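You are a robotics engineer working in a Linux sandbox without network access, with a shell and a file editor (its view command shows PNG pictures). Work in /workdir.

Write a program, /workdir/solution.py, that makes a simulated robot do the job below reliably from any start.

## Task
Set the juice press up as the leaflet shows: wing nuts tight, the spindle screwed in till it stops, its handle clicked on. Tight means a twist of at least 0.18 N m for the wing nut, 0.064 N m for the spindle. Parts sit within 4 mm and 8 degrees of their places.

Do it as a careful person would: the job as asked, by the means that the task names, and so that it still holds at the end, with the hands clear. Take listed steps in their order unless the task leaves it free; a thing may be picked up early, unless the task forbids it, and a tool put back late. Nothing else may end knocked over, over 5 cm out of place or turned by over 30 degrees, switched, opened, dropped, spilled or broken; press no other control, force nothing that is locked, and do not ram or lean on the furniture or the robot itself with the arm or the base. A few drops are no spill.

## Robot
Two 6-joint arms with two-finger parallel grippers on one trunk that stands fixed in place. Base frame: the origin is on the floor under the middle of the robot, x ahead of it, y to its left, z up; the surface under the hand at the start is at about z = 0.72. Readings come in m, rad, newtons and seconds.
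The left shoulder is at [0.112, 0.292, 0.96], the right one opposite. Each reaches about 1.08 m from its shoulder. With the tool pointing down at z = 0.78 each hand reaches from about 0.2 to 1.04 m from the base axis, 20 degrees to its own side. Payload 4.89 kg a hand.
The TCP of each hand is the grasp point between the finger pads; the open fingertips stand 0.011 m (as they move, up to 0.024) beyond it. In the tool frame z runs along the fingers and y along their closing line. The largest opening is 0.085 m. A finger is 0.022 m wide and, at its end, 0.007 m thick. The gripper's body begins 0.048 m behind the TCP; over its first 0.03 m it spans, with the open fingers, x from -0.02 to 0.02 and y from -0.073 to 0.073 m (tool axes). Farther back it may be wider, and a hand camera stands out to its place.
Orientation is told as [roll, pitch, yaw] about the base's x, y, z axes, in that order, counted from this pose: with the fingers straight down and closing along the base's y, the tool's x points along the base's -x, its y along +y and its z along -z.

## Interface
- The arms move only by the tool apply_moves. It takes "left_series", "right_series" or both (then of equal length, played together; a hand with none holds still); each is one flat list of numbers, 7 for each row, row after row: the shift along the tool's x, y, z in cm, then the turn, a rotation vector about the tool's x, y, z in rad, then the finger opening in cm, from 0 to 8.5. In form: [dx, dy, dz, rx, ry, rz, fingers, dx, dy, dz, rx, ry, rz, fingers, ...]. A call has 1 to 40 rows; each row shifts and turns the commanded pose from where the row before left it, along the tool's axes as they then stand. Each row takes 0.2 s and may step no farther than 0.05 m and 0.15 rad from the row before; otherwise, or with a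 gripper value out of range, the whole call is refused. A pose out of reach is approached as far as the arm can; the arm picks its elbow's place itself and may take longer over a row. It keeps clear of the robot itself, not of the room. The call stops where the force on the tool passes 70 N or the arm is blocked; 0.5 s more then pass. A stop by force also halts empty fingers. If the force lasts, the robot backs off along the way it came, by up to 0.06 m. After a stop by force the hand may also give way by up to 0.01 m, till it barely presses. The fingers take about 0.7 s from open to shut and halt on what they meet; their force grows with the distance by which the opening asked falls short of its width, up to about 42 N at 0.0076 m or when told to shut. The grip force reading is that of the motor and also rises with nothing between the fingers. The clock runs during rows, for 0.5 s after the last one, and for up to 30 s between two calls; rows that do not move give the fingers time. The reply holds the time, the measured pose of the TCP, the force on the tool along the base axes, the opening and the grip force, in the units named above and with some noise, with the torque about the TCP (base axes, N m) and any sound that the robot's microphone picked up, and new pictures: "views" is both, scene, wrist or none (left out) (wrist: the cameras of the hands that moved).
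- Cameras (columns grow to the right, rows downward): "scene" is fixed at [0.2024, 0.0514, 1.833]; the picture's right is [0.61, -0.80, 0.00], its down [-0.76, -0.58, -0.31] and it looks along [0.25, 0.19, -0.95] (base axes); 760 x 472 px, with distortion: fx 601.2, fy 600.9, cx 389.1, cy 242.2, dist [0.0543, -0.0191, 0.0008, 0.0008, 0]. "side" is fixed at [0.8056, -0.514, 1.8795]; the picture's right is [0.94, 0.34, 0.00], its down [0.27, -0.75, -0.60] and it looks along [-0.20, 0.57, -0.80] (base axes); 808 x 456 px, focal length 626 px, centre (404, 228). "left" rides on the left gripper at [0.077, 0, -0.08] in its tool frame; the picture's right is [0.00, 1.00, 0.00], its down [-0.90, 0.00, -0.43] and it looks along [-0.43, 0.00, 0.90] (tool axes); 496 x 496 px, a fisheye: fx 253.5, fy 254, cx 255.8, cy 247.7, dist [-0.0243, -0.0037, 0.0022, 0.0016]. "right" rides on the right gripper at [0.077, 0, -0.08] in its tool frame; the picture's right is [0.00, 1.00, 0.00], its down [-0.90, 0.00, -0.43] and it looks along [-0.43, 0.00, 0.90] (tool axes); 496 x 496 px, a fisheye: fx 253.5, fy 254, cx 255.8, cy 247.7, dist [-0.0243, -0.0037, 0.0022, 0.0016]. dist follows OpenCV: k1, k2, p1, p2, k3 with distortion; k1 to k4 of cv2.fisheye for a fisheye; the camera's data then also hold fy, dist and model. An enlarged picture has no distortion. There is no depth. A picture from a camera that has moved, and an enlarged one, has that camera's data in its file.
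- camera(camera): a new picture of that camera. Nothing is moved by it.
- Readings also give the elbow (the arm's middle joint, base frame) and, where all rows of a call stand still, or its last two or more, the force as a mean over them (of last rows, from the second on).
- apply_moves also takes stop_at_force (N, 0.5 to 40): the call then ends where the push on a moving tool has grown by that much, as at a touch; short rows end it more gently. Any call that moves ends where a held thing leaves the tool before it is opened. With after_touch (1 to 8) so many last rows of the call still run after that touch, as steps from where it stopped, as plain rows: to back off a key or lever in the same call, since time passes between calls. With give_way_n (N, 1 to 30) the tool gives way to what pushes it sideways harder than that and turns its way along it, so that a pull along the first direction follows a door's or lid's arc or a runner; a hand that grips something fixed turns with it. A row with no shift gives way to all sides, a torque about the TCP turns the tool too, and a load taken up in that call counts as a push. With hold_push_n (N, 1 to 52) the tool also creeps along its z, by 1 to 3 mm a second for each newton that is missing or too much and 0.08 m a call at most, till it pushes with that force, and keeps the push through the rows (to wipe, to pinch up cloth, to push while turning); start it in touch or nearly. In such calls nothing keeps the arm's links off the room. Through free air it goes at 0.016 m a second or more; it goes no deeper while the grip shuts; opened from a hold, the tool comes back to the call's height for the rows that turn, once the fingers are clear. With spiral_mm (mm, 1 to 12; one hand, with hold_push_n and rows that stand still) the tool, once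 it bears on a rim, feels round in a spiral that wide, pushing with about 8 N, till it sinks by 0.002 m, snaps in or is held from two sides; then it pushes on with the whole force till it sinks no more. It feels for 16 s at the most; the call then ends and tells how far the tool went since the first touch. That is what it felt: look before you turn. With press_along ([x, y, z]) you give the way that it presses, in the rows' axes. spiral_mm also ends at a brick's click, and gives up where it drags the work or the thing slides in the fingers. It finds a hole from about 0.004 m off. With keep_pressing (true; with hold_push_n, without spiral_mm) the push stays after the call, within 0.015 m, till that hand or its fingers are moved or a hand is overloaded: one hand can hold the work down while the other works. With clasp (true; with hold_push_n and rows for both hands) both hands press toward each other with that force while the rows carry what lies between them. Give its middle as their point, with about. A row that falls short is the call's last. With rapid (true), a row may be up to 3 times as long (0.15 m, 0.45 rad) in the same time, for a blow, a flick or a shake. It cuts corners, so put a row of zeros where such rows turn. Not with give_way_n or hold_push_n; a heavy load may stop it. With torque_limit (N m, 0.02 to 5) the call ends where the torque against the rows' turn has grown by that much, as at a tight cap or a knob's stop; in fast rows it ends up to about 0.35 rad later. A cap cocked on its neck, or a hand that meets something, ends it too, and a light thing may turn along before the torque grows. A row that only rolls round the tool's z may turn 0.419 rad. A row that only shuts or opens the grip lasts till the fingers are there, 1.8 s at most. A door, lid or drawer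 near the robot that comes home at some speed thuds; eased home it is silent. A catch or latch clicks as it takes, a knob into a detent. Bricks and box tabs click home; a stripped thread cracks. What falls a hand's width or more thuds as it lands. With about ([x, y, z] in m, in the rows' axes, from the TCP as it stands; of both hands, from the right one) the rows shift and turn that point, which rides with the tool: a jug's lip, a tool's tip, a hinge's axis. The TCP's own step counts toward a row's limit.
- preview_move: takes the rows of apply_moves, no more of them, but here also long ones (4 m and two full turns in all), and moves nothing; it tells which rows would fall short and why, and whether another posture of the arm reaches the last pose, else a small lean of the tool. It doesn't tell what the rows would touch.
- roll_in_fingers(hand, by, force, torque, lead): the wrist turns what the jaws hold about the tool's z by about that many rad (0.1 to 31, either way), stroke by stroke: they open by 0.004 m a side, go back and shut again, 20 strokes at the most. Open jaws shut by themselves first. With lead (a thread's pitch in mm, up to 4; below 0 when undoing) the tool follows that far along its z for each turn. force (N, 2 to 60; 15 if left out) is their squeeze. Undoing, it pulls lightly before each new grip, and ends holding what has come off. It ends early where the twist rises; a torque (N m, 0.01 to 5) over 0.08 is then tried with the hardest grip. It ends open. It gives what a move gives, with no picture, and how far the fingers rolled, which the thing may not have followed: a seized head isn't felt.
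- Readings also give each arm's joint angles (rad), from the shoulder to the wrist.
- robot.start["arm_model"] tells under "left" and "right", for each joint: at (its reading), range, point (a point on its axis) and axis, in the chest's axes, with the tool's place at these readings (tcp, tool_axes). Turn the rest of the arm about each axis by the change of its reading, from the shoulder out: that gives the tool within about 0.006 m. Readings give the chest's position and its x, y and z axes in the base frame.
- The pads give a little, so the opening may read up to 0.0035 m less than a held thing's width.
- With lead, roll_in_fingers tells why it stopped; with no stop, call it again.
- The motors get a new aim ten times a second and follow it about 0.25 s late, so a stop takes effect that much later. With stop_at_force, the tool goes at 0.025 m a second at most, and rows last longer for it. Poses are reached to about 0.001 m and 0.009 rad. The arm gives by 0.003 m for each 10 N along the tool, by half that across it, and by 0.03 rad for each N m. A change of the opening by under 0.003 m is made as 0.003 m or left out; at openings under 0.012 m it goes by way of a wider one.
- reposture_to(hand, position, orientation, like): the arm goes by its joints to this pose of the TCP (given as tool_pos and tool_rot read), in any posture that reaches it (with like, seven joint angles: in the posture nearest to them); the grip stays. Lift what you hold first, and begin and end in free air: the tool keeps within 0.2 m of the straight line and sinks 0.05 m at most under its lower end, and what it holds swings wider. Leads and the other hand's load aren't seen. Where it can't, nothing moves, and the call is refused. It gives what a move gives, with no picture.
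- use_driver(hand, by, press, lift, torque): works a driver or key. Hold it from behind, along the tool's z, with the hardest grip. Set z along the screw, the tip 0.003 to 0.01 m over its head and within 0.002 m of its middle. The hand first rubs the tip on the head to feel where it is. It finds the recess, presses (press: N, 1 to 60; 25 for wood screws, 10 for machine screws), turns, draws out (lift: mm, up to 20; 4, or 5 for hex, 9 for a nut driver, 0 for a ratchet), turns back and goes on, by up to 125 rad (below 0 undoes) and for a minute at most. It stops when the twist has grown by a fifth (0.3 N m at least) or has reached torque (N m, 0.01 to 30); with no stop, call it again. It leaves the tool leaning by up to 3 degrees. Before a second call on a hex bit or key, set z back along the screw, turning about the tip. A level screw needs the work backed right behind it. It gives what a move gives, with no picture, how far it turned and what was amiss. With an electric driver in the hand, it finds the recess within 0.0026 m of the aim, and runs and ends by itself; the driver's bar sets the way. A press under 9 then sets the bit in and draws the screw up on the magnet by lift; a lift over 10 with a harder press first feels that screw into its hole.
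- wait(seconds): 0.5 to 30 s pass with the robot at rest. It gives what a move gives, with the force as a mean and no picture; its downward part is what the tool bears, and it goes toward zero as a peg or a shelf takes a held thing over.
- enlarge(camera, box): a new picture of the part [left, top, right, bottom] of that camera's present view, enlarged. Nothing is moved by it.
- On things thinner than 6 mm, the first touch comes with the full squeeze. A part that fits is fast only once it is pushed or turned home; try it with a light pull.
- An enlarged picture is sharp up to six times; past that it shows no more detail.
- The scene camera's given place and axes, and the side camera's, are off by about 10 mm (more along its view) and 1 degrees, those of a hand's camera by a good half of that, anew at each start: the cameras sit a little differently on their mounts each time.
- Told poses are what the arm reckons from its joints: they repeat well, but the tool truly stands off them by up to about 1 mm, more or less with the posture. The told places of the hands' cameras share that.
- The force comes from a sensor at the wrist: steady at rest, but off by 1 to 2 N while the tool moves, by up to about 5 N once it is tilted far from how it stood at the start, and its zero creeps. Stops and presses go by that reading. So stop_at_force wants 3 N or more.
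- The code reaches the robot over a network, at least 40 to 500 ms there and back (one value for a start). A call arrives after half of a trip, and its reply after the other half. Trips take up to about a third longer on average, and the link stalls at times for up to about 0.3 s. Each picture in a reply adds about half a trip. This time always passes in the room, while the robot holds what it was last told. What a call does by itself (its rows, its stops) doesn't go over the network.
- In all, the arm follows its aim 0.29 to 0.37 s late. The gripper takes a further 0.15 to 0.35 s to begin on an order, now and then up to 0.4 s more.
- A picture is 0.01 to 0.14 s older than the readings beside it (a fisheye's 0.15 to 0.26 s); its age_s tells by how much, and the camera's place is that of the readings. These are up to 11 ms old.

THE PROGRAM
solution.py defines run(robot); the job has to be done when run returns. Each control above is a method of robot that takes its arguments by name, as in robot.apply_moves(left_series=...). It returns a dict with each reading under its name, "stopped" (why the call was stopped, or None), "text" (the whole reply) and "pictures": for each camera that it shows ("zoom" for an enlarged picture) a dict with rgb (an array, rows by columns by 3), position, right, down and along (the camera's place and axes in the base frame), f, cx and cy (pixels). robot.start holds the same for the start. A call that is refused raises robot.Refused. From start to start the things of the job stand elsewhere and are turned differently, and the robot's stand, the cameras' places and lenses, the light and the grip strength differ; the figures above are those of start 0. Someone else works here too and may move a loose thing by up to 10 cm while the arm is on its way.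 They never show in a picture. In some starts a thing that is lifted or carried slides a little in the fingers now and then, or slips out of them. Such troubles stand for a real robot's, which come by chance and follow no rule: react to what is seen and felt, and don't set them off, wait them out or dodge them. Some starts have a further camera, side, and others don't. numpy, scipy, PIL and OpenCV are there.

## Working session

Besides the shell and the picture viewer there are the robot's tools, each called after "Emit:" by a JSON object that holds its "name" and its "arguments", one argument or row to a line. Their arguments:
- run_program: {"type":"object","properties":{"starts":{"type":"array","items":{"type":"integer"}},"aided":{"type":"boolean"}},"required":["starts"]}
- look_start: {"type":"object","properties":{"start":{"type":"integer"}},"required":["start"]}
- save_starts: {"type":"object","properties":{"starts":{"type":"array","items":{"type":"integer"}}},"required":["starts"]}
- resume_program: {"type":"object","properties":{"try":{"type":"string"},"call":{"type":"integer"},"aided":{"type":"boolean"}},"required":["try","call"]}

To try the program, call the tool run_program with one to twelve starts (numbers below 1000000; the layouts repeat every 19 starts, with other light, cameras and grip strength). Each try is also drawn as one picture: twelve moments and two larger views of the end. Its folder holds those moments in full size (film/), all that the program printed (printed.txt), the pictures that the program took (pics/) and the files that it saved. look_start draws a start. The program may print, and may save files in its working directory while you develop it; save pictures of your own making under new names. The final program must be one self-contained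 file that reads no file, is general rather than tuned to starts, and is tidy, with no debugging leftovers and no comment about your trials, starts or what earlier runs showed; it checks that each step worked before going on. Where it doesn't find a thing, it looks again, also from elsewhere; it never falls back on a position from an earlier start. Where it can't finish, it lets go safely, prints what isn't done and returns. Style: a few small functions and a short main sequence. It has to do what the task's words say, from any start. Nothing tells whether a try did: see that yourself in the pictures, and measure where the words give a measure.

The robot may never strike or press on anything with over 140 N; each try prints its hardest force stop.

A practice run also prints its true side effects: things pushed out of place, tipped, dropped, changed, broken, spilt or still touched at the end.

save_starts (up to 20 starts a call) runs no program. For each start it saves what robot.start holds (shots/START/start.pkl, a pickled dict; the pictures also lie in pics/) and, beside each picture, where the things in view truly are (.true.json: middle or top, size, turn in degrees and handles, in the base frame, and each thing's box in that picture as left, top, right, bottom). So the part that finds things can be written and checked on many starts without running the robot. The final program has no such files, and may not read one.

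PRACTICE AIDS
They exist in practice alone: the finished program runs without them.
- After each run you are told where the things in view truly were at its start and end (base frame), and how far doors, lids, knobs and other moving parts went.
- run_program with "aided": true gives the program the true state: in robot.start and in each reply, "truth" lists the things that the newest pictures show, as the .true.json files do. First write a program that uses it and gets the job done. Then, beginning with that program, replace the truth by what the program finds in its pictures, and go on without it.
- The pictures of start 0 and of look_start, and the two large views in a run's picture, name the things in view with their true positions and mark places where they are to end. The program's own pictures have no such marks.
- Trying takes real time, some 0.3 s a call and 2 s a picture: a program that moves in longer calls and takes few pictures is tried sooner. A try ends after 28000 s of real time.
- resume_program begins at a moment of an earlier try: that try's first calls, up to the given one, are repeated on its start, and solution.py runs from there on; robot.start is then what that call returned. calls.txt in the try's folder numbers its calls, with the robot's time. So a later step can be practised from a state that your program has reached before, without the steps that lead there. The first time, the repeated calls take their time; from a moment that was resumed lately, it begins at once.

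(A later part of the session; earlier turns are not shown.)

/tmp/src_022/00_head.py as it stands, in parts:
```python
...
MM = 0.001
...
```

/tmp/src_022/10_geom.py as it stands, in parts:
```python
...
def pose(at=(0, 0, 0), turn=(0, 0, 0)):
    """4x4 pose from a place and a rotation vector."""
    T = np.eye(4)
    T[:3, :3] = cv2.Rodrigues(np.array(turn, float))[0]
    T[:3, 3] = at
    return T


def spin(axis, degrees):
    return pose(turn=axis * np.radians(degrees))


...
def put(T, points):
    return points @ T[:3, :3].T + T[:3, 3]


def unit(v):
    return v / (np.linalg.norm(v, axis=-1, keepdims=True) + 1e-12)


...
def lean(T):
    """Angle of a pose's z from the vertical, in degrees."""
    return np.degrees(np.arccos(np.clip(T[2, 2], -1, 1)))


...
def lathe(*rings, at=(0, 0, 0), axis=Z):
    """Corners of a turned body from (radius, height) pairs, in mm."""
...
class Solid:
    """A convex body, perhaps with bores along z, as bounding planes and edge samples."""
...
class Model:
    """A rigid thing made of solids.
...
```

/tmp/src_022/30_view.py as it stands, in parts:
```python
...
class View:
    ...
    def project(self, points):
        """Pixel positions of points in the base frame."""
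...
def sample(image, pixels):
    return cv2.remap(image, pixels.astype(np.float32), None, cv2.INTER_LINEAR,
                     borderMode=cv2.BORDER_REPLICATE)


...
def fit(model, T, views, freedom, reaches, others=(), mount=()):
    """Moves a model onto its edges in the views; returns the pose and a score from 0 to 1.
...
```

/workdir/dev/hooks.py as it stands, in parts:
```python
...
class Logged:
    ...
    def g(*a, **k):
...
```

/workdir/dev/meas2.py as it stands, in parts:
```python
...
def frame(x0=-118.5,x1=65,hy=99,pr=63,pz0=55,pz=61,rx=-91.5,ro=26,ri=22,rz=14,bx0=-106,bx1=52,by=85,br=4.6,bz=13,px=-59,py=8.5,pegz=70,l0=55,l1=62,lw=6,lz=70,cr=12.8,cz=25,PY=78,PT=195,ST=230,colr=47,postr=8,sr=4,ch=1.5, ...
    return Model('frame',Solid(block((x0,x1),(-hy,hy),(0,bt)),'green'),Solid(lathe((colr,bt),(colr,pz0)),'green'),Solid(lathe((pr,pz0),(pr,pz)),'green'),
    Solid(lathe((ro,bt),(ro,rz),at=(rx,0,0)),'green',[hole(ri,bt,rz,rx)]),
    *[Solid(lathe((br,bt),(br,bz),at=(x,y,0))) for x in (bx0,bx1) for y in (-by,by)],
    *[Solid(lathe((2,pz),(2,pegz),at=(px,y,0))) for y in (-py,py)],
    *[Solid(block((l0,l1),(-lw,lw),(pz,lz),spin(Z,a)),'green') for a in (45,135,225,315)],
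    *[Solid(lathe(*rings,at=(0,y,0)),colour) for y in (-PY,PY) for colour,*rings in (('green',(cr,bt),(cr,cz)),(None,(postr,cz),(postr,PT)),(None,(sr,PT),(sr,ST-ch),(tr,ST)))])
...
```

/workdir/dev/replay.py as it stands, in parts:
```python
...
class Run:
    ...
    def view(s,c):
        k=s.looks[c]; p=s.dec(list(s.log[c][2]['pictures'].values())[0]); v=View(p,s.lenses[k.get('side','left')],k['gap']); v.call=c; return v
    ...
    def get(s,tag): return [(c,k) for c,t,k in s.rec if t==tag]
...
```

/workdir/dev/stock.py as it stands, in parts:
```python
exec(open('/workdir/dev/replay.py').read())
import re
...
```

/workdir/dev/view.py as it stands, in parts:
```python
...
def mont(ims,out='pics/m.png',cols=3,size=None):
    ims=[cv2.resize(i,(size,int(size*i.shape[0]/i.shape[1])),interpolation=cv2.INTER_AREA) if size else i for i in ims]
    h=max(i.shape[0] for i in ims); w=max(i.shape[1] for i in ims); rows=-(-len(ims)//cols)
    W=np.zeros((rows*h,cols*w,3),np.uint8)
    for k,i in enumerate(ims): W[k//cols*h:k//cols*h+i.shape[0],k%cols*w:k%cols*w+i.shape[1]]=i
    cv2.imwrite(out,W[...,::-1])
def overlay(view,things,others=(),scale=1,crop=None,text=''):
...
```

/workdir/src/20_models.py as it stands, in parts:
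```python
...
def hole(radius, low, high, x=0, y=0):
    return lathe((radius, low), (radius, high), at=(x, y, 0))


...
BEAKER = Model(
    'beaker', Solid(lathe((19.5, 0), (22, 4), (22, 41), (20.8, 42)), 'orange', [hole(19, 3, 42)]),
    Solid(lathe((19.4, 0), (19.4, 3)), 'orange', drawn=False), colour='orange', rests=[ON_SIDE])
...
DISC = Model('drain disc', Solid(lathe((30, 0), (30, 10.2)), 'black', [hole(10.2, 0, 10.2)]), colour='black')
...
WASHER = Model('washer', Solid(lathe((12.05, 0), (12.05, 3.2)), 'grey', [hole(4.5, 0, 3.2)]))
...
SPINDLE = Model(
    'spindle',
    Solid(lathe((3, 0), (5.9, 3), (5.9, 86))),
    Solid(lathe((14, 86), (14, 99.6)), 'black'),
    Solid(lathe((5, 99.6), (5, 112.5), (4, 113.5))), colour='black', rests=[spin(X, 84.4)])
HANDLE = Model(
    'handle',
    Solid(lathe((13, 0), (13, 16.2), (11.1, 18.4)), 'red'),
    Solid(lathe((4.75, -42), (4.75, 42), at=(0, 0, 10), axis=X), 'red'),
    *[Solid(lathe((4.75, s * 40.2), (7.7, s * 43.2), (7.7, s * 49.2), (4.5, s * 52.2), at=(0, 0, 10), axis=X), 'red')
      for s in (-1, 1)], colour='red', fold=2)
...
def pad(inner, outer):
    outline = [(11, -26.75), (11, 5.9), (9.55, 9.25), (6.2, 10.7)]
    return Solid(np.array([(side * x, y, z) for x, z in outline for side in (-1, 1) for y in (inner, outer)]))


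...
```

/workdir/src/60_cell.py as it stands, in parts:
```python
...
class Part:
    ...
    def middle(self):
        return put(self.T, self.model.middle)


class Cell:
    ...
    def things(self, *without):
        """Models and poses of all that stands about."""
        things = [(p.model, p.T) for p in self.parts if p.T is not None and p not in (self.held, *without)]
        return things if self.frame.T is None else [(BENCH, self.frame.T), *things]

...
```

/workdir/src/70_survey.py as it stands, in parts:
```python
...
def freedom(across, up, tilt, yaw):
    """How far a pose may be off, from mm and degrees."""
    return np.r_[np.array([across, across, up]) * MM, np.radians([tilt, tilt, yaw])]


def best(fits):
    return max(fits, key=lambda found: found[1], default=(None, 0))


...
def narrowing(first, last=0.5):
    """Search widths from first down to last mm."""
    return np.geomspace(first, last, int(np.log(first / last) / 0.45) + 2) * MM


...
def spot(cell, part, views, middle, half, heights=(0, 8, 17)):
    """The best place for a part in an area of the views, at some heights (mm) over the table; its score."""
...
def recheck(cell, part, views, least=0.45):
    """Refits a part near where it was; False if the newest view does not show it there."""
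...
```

View /workdir/start0/pics/000_side.png

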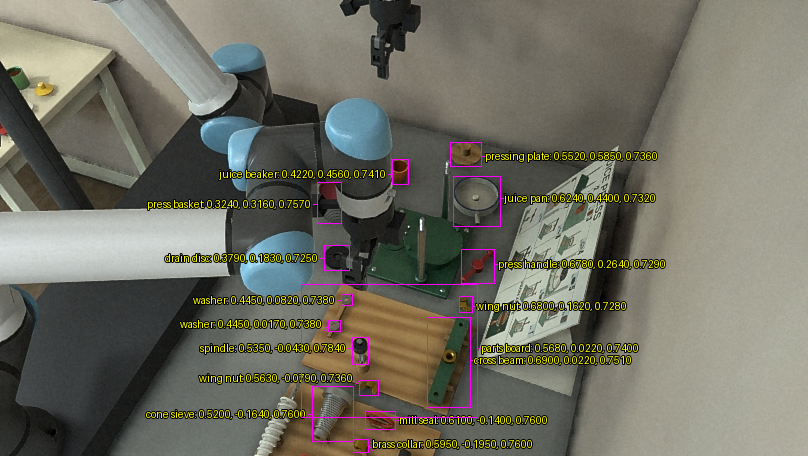

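```bash
cd /workdir; export OMP_NUM_THREADS=1 OPENBLAS_NUM_THREADS=1; cat > dev/drops.py <<'E'
exec(open('/workdir/dev/replay.py').read())
def samples(names=None, runs='023'):
    for d in sorted(glob.glob(f'/workdir/runs/{runs}_*')):
        R=Run(d.split('/')[-1])
        for c,k in R.get('drop'):
            c0,c1,c2=k['calls']; t=k['truth']
            cell=R.cell(c1); part=cell.parts[k['part']]
            if t is None or t['centre'][2]<.7 or names and part.model.name.split()[-1] not in names: continue
            part.T=None
            yield d.split('start')[-1], R, cell, part, k['last'], t, [R.view(x) for x in R.looks if c0<x<=c1], [R.view(x) for x in R.looks if c1<x<=c2]
def crop(v,p,r,size=200,text=''):
    c=v.project(np.array(p)); w=r*v.data['f']/np.linalg.norm(v.eye-p); s=size/2/w
    im=cv2.warpAffine(v.rgb,np.array([[s,0,size/2-s*c[0]],[0,s,size/2-s*c[1]]]),(size,size),flags=cv2.INTER_LINEAR)
    cv2.putText(im,text,(3,14),0,.45,(255,255,0),1,cv2.LINE_AA); return im
E
cat > /tmp/a.py <<'E'
exec(open('/workdir/dev/drops.py').read())
ims=[]
for s,R,cell,part,last,t,wide,close in samples(('handle','disc','pan','basket','plate')):
    if (t['tilt']>30 or part.model is DISC and s in('0','1','12')) and close:
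        ims+=[crop(v,t['centre'],part.model.radius*1.15,210,f"{s} {t['tilt']}") for v in close]
mont(ims,cols=6)
E
python /tmp/a.py
```

```text
(no output)
```

View /workdir/pics/m.png

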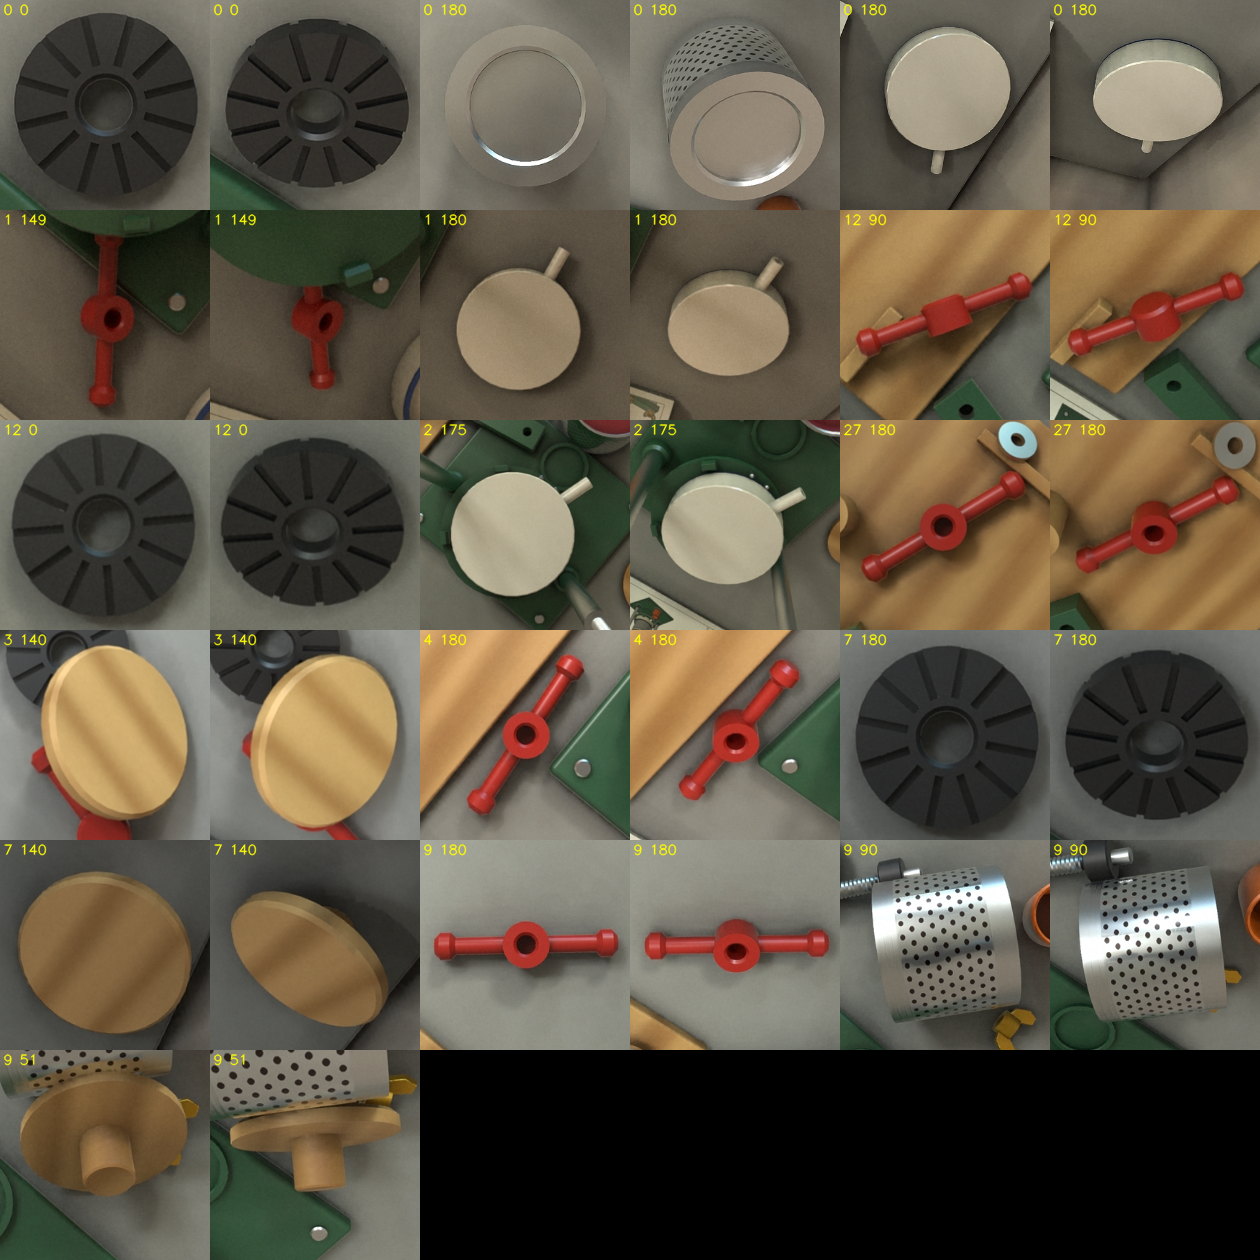

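```bash
cd /workdir; export OMP_NUM_THREADS=1 OPENBLAS_NUM_THREADS=1; cat > dev/evaldrops.py <<'E'
exec(open('/workdir/dev/drops.py').read())
def err(model,T,t):
    if T is None: return 999,999
    c=(model.corners.min(0)+model.corners.max(0))/2; a=lean(T); b=t['tilt']
    if model in (WASHER,DISC): a,b=min(a,180-a),min(b,180-b)
    return np.linalg.norm(put(T,c)-t['centre'])*1e3, abs(a-b)
names=[a for a in sys.argv[1:] if a!='-v'] or None; tally=collections.Counter(); bad=[]; good=collections.defaultdict(list); t00=time.process_time()
for s,R,cell,part,last,t,wide,close in samples(names):
    m=part.model; middle=np.r_[last[:2,3],cell.table]
    if np.abs(middle[:2]-t['centre'][:2]).max()>.15 or len(close)<2: tally['far']+=1; continue
    finds=g['sightings'](cell,part,wide,middle,.15) if 'sightings' in g else [spot(cell,part,wide,middle,.15),spot(cell,part,wide,cell.frame.middle,.11,np.arange(12,85,12.5))]
    finds=sorted([f for f in finds if f[0] is not None],key=lambda f:-f[1])
    hit=[i for i,f in enumerate(finds) if err(m,f[0],t)[0]<max(20,m.radius*500)]
    res='miss'; e=(0,0); sc=0
    if hit:
        part.T=finds[hit[0]][0]; ok=recheck(cell,part,close); e=err(m,part.T,t)
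        sc=fit(m,part.T,close,freedom(.3,.3,.3,.3),[.5*MM],cell.things(part)[1:])[1]
        res='rejected' if not ok else 'ok' if e[0]<3 and e[1]<8 else 'wrong'
    tally[res]+=1
    if res=='ok': good[m.name].append((round(finds[hit[0]][1],2),round(sc,2),hit[0]))
    else:
        print(s,m.name,'tilt',t['tilt'],res,'rank',hit[:1],np.round([f[1] for f in finds],2),'e',np.round(e),'sc %.2f'%sc,flush=True)
        T=part.T if hit else finds[0][0] if finds else None
        v=close[0] if hit else wide[0]
        bad.append(overlay(v,[(m,T)] if T is not None else [],text=f'{s} {m.name} {res}')); 
for m,v in good.items(): print(m,' '.join(f'{a:.2f}/{b:.2f}'+'*'*c for a,b,c in v))
print(dict(tally),'cpu %.0f'%(time.process_time()-t00))
if bad: mont(bad[:20],cols=4 if len(bad)<13 else 5,size=320 if len(bad)<13 else 256)
E
timeout 570 python dev/evaldrops.py
```

```text
0 spindle tilt 90 miss rank [] [0.35 0.31] e [0 0] sc 0.00
1 spindle tilt 90 miss rank [] [0.25 0.22] e [0 0] sc 0.00
1 handle tilt 149 wrong rank [0] [0.52 0.51] e [  1. 116.] sc 0.51
1 beaker tilt 88 rejected rank [0] [0.35] e [ 5. 13.] sc 0.20
1 washer tilt 90 miss rank [] [0.32 0.23] e [0 0] sc 0.00
12 spindle tilt 90 miss rank [] [0.38 0.25] e [0 0] sc 0.00
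12 handle tilt 90 wrong rank [0] [0.51] e [ 1. 83.] sc 0.50
12 beaker tilt 78 rejected rank [0] [0.45 0.28] e [13. 36.] sc 0.33
12 washer tilt 90 miss rank [] [0.86 0.29] e [0 0] sc 0.00
2 spindle tilt 91 rejected rank [0] [0.45 0.3 ] e [1. 0.] sc 0.40
2 drain disc tilt 0 miss rank [] [0.49 0.22] e [0 0] sc 0.00
2 beaker tilt 88 rejected rank [0] [0.37] e [ 2. 10.] sc 0.27
2 pan tilt 175 miss rank [] [] e [0 0] sc 0.00
24 spindle tilt 84 miss rank [] [0.35 0.27] e [0 0] sc 0.00
24 basket tilt 0 wrong rank [0] [0.72 0.62] e [4. 7.] sc 0.57
24 beaker tilt 48 rejected rank [0] [0.37 0.33] e [13. 44.] sc 0.19
25 spindle tilt 84 miss rank [] [0.24] e [0 0] sc 0.00
25 washer tilt 0 miss rank [] [0.32 0.28] e [0 0] sc 0.00
27 spindle tilt 84 miss rank [] [0.2] e [0 0] sc 0.00
27 cross beam tilt 0 wrong rank [0] [0.64 0.61] e [ 11. 180.] sc 0.67
29 beaker tilt 88 rejected rank [0] [0.42 0.39] e [4. 1.] sc 0.19
3 spindle tilt 96 miss rank [] [0.36] e [0 0] sc 0.00
3 pressing plate tilt 140 miss rank [] [0.48] e [0 0] sc 0.00
3 washer tilt 8 miss rank [] [0.6  0.59] e [0 0] sc 0.00
4 handle tilt 180 wrong rank [0] [0.62 0.62] e [  1. 180.] sc 0.61
4 wing nut tilt 90 miss rank [] [0.3] e [0 0] sc 0.00
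7 spindle tilt 84 rejected rank [0] [0.46 0.3 ] e [2. 1.] sc 0.40
9 spindle tilt 84 miss rank [] [0.24 0.2 ] e [0 0] sc 0.00
9 handle tilt 180 wrong rank [0] [0.61] e [  1. 180.] sc 0.63
9 drain disc tilt 19 miss rank [] [0.63 0.3 ] e [0 0] sc 0.00
9 washer tilt 180 wrong rank [0] [0.88 0.88] e [4. 0.] sc 0.58
cross beam 0.71/0.68 0.65/0.70 0.67/0.64 0.60/0.70 0.37/0.67* 0.65/0.66 0.64/0.62 0.75/0.73 0.70/0.74
handle 0.67/0.75 0.64/0.64 0.63/0.53 0.64/0.72 0.69/0.75 0.71/0.75
drain disc 0.71/0.75 0.74/0.77 0.67/0.50 0.66/0.69 0.71/0.68 0.75/0.78 0.64/0.70 0.68/0.73 0.73/0.76
pressing plate 0.76/0.73 0.74/0.70 0.70/0.67 0.66/0.67 0.62/0.55 0.69/0.69 0.70/0.71 0.24/0.59
beaker 0.57/0.61 0.46/0.61 0.53/0.63 0.59/0.66 0.56/0.67
washer 0.87/0.79 0.77/0.84 0.73/0.61 0.81/0.78 0.90/0.75 0.91/0.86
wing nut 0.50/0.61 0.56/0.69 0.51/0.64 0.49/0.55 0.59/0.77*
pan 0.75/0.66 0.77/0.70 0.75/0.66 0.76/0.64 0.70/0.57
basket 0.76/0.68 0.67/0.68 0.65/0.70 0.70/0.65* 0.80/0.78
{'miss': 17, 'ok': 58, 'far': 11, 'wrong': 7, 'rejected': 7} cpu 156
```

View /workdir/pics/m.png

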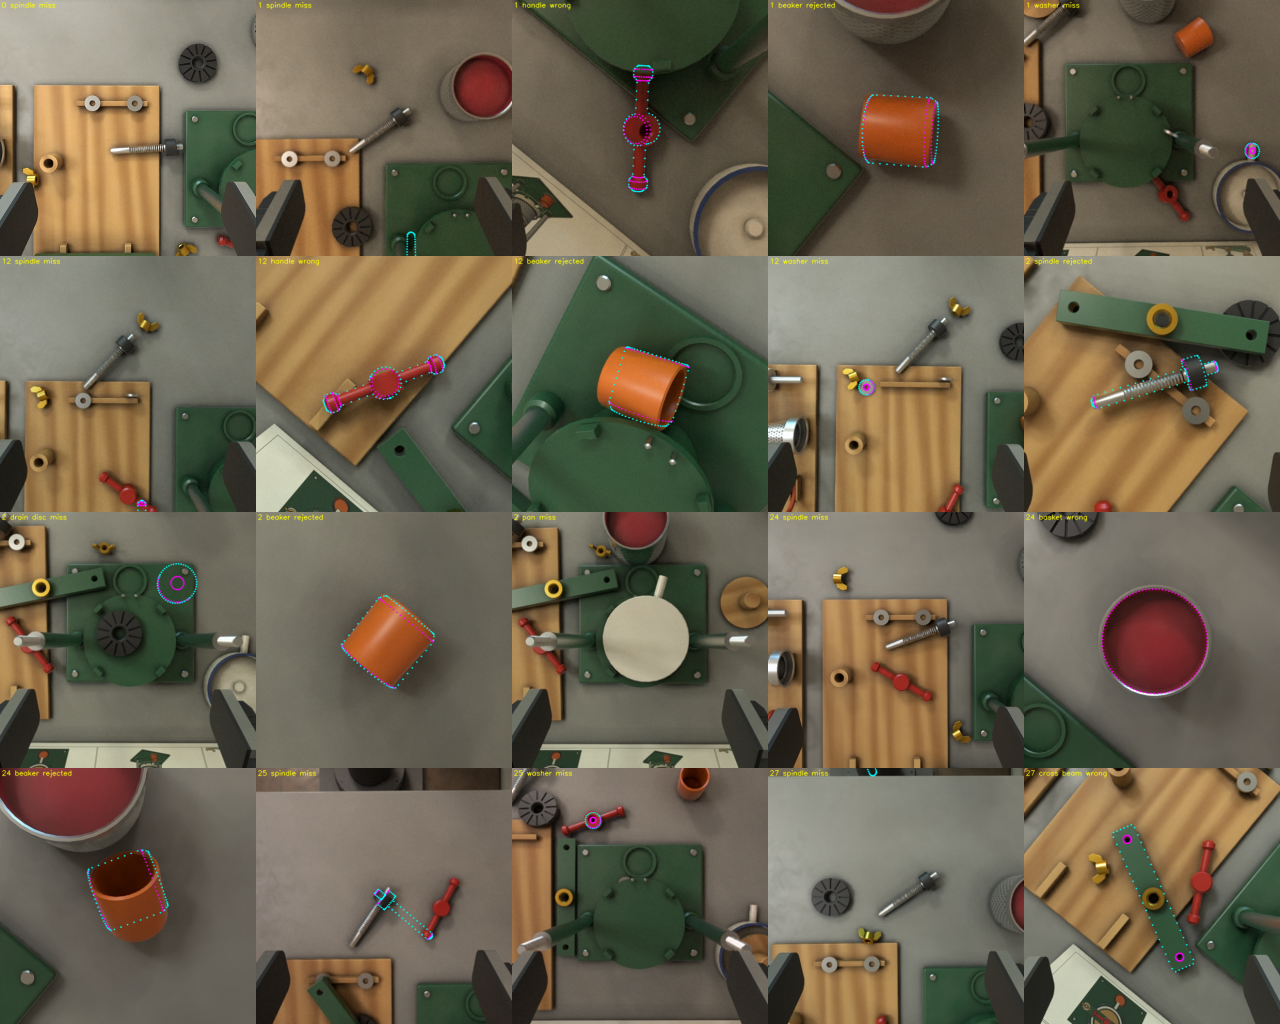

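```bash
cd /workdir; export OMP_NUM_THREADS=1 OPENBLAS_NUM_THREADS=1; cat > /tmp/a.py <<'E'
exec(open('/workdir/dev/drops.py').read())
def plane(v,c,ax,half,res=5,text=''):
    ax=unit(ax); sight=unit(c-v.eye); side=unit(np.cross(sight,ax))
    a=np.arange(-half[0]*res,half[0]*res)/res*MM; b=np.arange(-half[1]*res,half[1]*res)/res*MM
    P=c+a[None,:,None]*ax+b[:,None,None]*side
    im=sample(v.rgb,v.project(P.reshape(-1,3)).reshape(len(b),len(a),2))
    im=np.clip(im.astype(float)*1.3,0,255).astype(np.uint8)
    for k in range(-half[0]//10*10,half[0],10): im[:8,(k+half[0])*res if k>=-half[0] else 0]=(255,255,0)
    for k in range(-half[1]//5*5,half[1],5): im[(k+half[1])*res if k>=-half[1] else 0,:8]=(255,255,0)
    cv2.putText(im,text,(13,24),0,.45,(255,255,0),1,cv2.LINE_AA); return im
A=[];B=[]
for s,R,cell,part,last,t,wide,close in samples(('spindle','beaker')):
    if not close or t['tilt']<80: continue
    m=part.model; c=np.array(t['centre']); best_=None
    for a in range(0,360,10):
        T=pose(c)@spin(Z,a)@spin(X,t['tilt'])@pose(-m.middle)
        T,sc=fit(m,T,close,freedom(1,1,1,5),narrowing(3,1.3))
        if best_ is None or sc>best_[1]: best_=T,sc
    T=best_[0]
    if m is SPINDLE and len(A)<6: A.append(plane(close[0],put(T,m.middle),T[:3,2],(62,17),text=f'{s} {best_[1]:.2f}'))
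    if m is BEAKER: B.append(plane(close[0],put(T,m.middle),T[:3,2],(30,30),text=f'{s} {best_[1]:.2f}'))
top=np.vstack([np.hstack(A[i:i+2]) for i in (0,2,4)]); bot=np.hstack(B[:4]); bot=np.pad(bot,((0,0),(0,top.shape[1]-bot.shape[1]),(0,0)))
cv2.imwrite('pics/m.png',np.vstack([top,bot])[...,::-1])
E
python /tmp/a.py
```

```text
(no output)
```

View /workdir/pics/m.png

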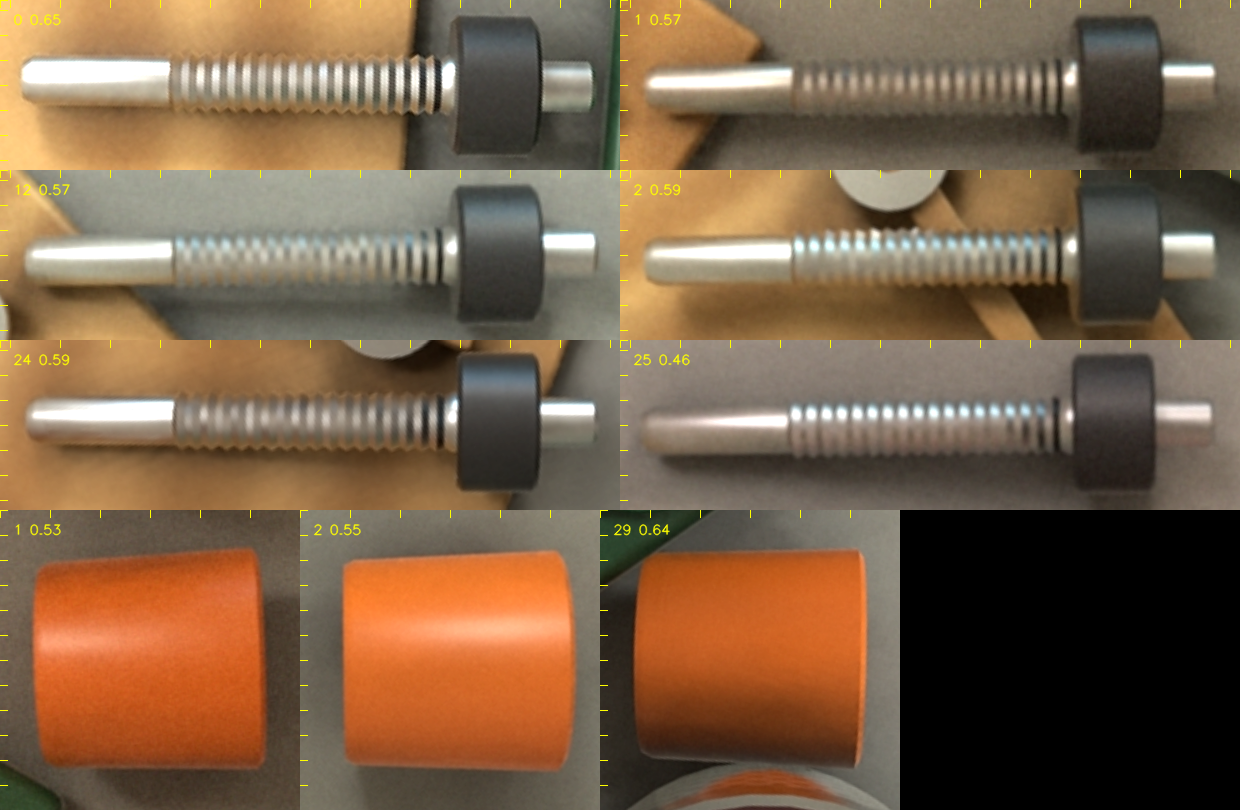

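```bash
cd /workdir; export OMP_NUM_THREADS=1 OPENBLAS_NUM_THREADS=1; cat > /tmp/a.py <<'E'
exec(open('/workdir/dev/drops.py').read())
def spindle(p):
    return Model('spindle',Solid(lathe((p[0]-1.2,0),(p[0],1.5),(p[0],29.5))),Solid(lathe((p[1],29.5),(p[1],p[2]))),
      Solid(lathe((p[3]-1,p[2]),(p[3],p[2]+1),(p[3],p[4]-1),(p[3]-1,p[4])),'black'),Solid(lathe((p[5],p[4]),(p[5],p[6]))),colour='black')
def beaker(p):
    return Model('beaker',Solid(lathe((p[0],0),(p[1],p[2])),'orange',[hole(p[3],3,p[2])]),Solid(lathe((p[3],0),(p[3],3)),'orange',drawn=False),colour='orange')
def handle(p):
    return Model('handle',Solid(lathe((p[0],0),(p[0],16.2),(11.1,18.4)),'red',[hole(p[1],0,12)]),*HANDLE.solids[1:],colour='red',fold=2)
S=collections.defaultdict(list)
for s,R,cell,part,last,t,wide,close in samples(('spindle','beaker')):
    if not close: continue
    m=part.model; c=np.array(t['centre'])
    T=best(fit(m,pose(c)@spin(Z,a)@spin(X,t['tilt'])@pose(-m.middle),close,freedom(1,1,1,5),narrowing(3,1.3),cell.things(part)[1:]) for a in range(0,360,10 if t['tilt'] else 360))[0]
    S[m.name].append((T,close,t,cell.things(part)[1:]))
for d in sorted(glob.glob('/workdir/runs/023_*'))[:6]:
    R=Run(d.split('/')[-1]); c,k=R.get('find')[0]; cell=R.cell(c,True); part=cell.parts[8]
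    S['spindle'].append((part.T,[R.view(x) for x in R.looks if x<=c][-2:],dict(tilt=0,centre=part.middle),cell.things(part)[1:]))
def scores(m): return [fit(m,T,v,freedom(1,1,2,2),narrowing(1.3,.5),[]) for T,v,t,o in S[m.name]]
for make,p,old in ((spindle,[4.7,5.4,86,13.7,102,4.7,113.5],SPINDLE),(beaker,[20,21.8,42,19],BEAKER)):
    print('old',np.array([f[1] for f in scores(old)]))
    cur=np.mean([f[1] for f in scores(make(p))])
    for step in (.6,.3,.15):
        for i in range(len(p)):
            for sg in (1,-1):
                while True:
                    q=list(p); q[i]+=sg*step; sc=np.mean([f[1] for f in scores(make(q))])
                    if sc<=cur: break
                    p,cur=q,sc
    m=make(p); F=scores(m); print(np.round(p,2),np.array([f[1] for f in F])); print(np.array([np.linalg.norm(put(f[0],m.middle)-s[2]['centre'])*1e3 for f,s in zip(F,S[m.name])]),np.array([lean(f[0])-s[2]['tilt'] for f,s in zip(F,S[m.name])]))
E
timeout 570 python /tmp/a.py
```

```text
old [0.43 0.39 0.4  0.41 0.35 0.32 0.35 0.46 0.41 0.45 0.41 0.38 0.7  0.65 0.68 0.66 0.56 0.68]
[  4.85   5.4   85.7   13.85 101.7    5.   112.9 ] [0.52 0.5  0.54 0.51 0.45 0.43 0.49 0.6  0.48 0.57 0.57 0.52 0.63 0.64 0.65 0.65 0.59 0.67]
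[0.49 1.16 0.44 0.88 1.23 1.32 1.87 0.72 0.92 0.41 0.85 0.16 1.06 0.97 1.03 1.07 1.31 0.93] [-1.34 -0.21 -0.65 -0.27 -0.65  0.2  -0.16  0.02 -0.14 -0.45 -0.59 -0.25  0.83  0.74  0.84  0.88  1.73  0.93]
old [0.61 0.37 0.42 0.43 0.49 0.62 0.45 0.62 0.65 0.66]
[19.7  22.1  42.45 18.85] [0.66 0.61 0.56 0.53 0.53 0.68 0.61 0.72 0.77 0.75]
[1.   1.07 0.61 1.07 2.33 1.05 1.7  0.67 1.12 0.74] [ 0.41  1.33  0.13  0.27  0.15  0.04 -0.18  0.38  0.32  0.1 ]
```

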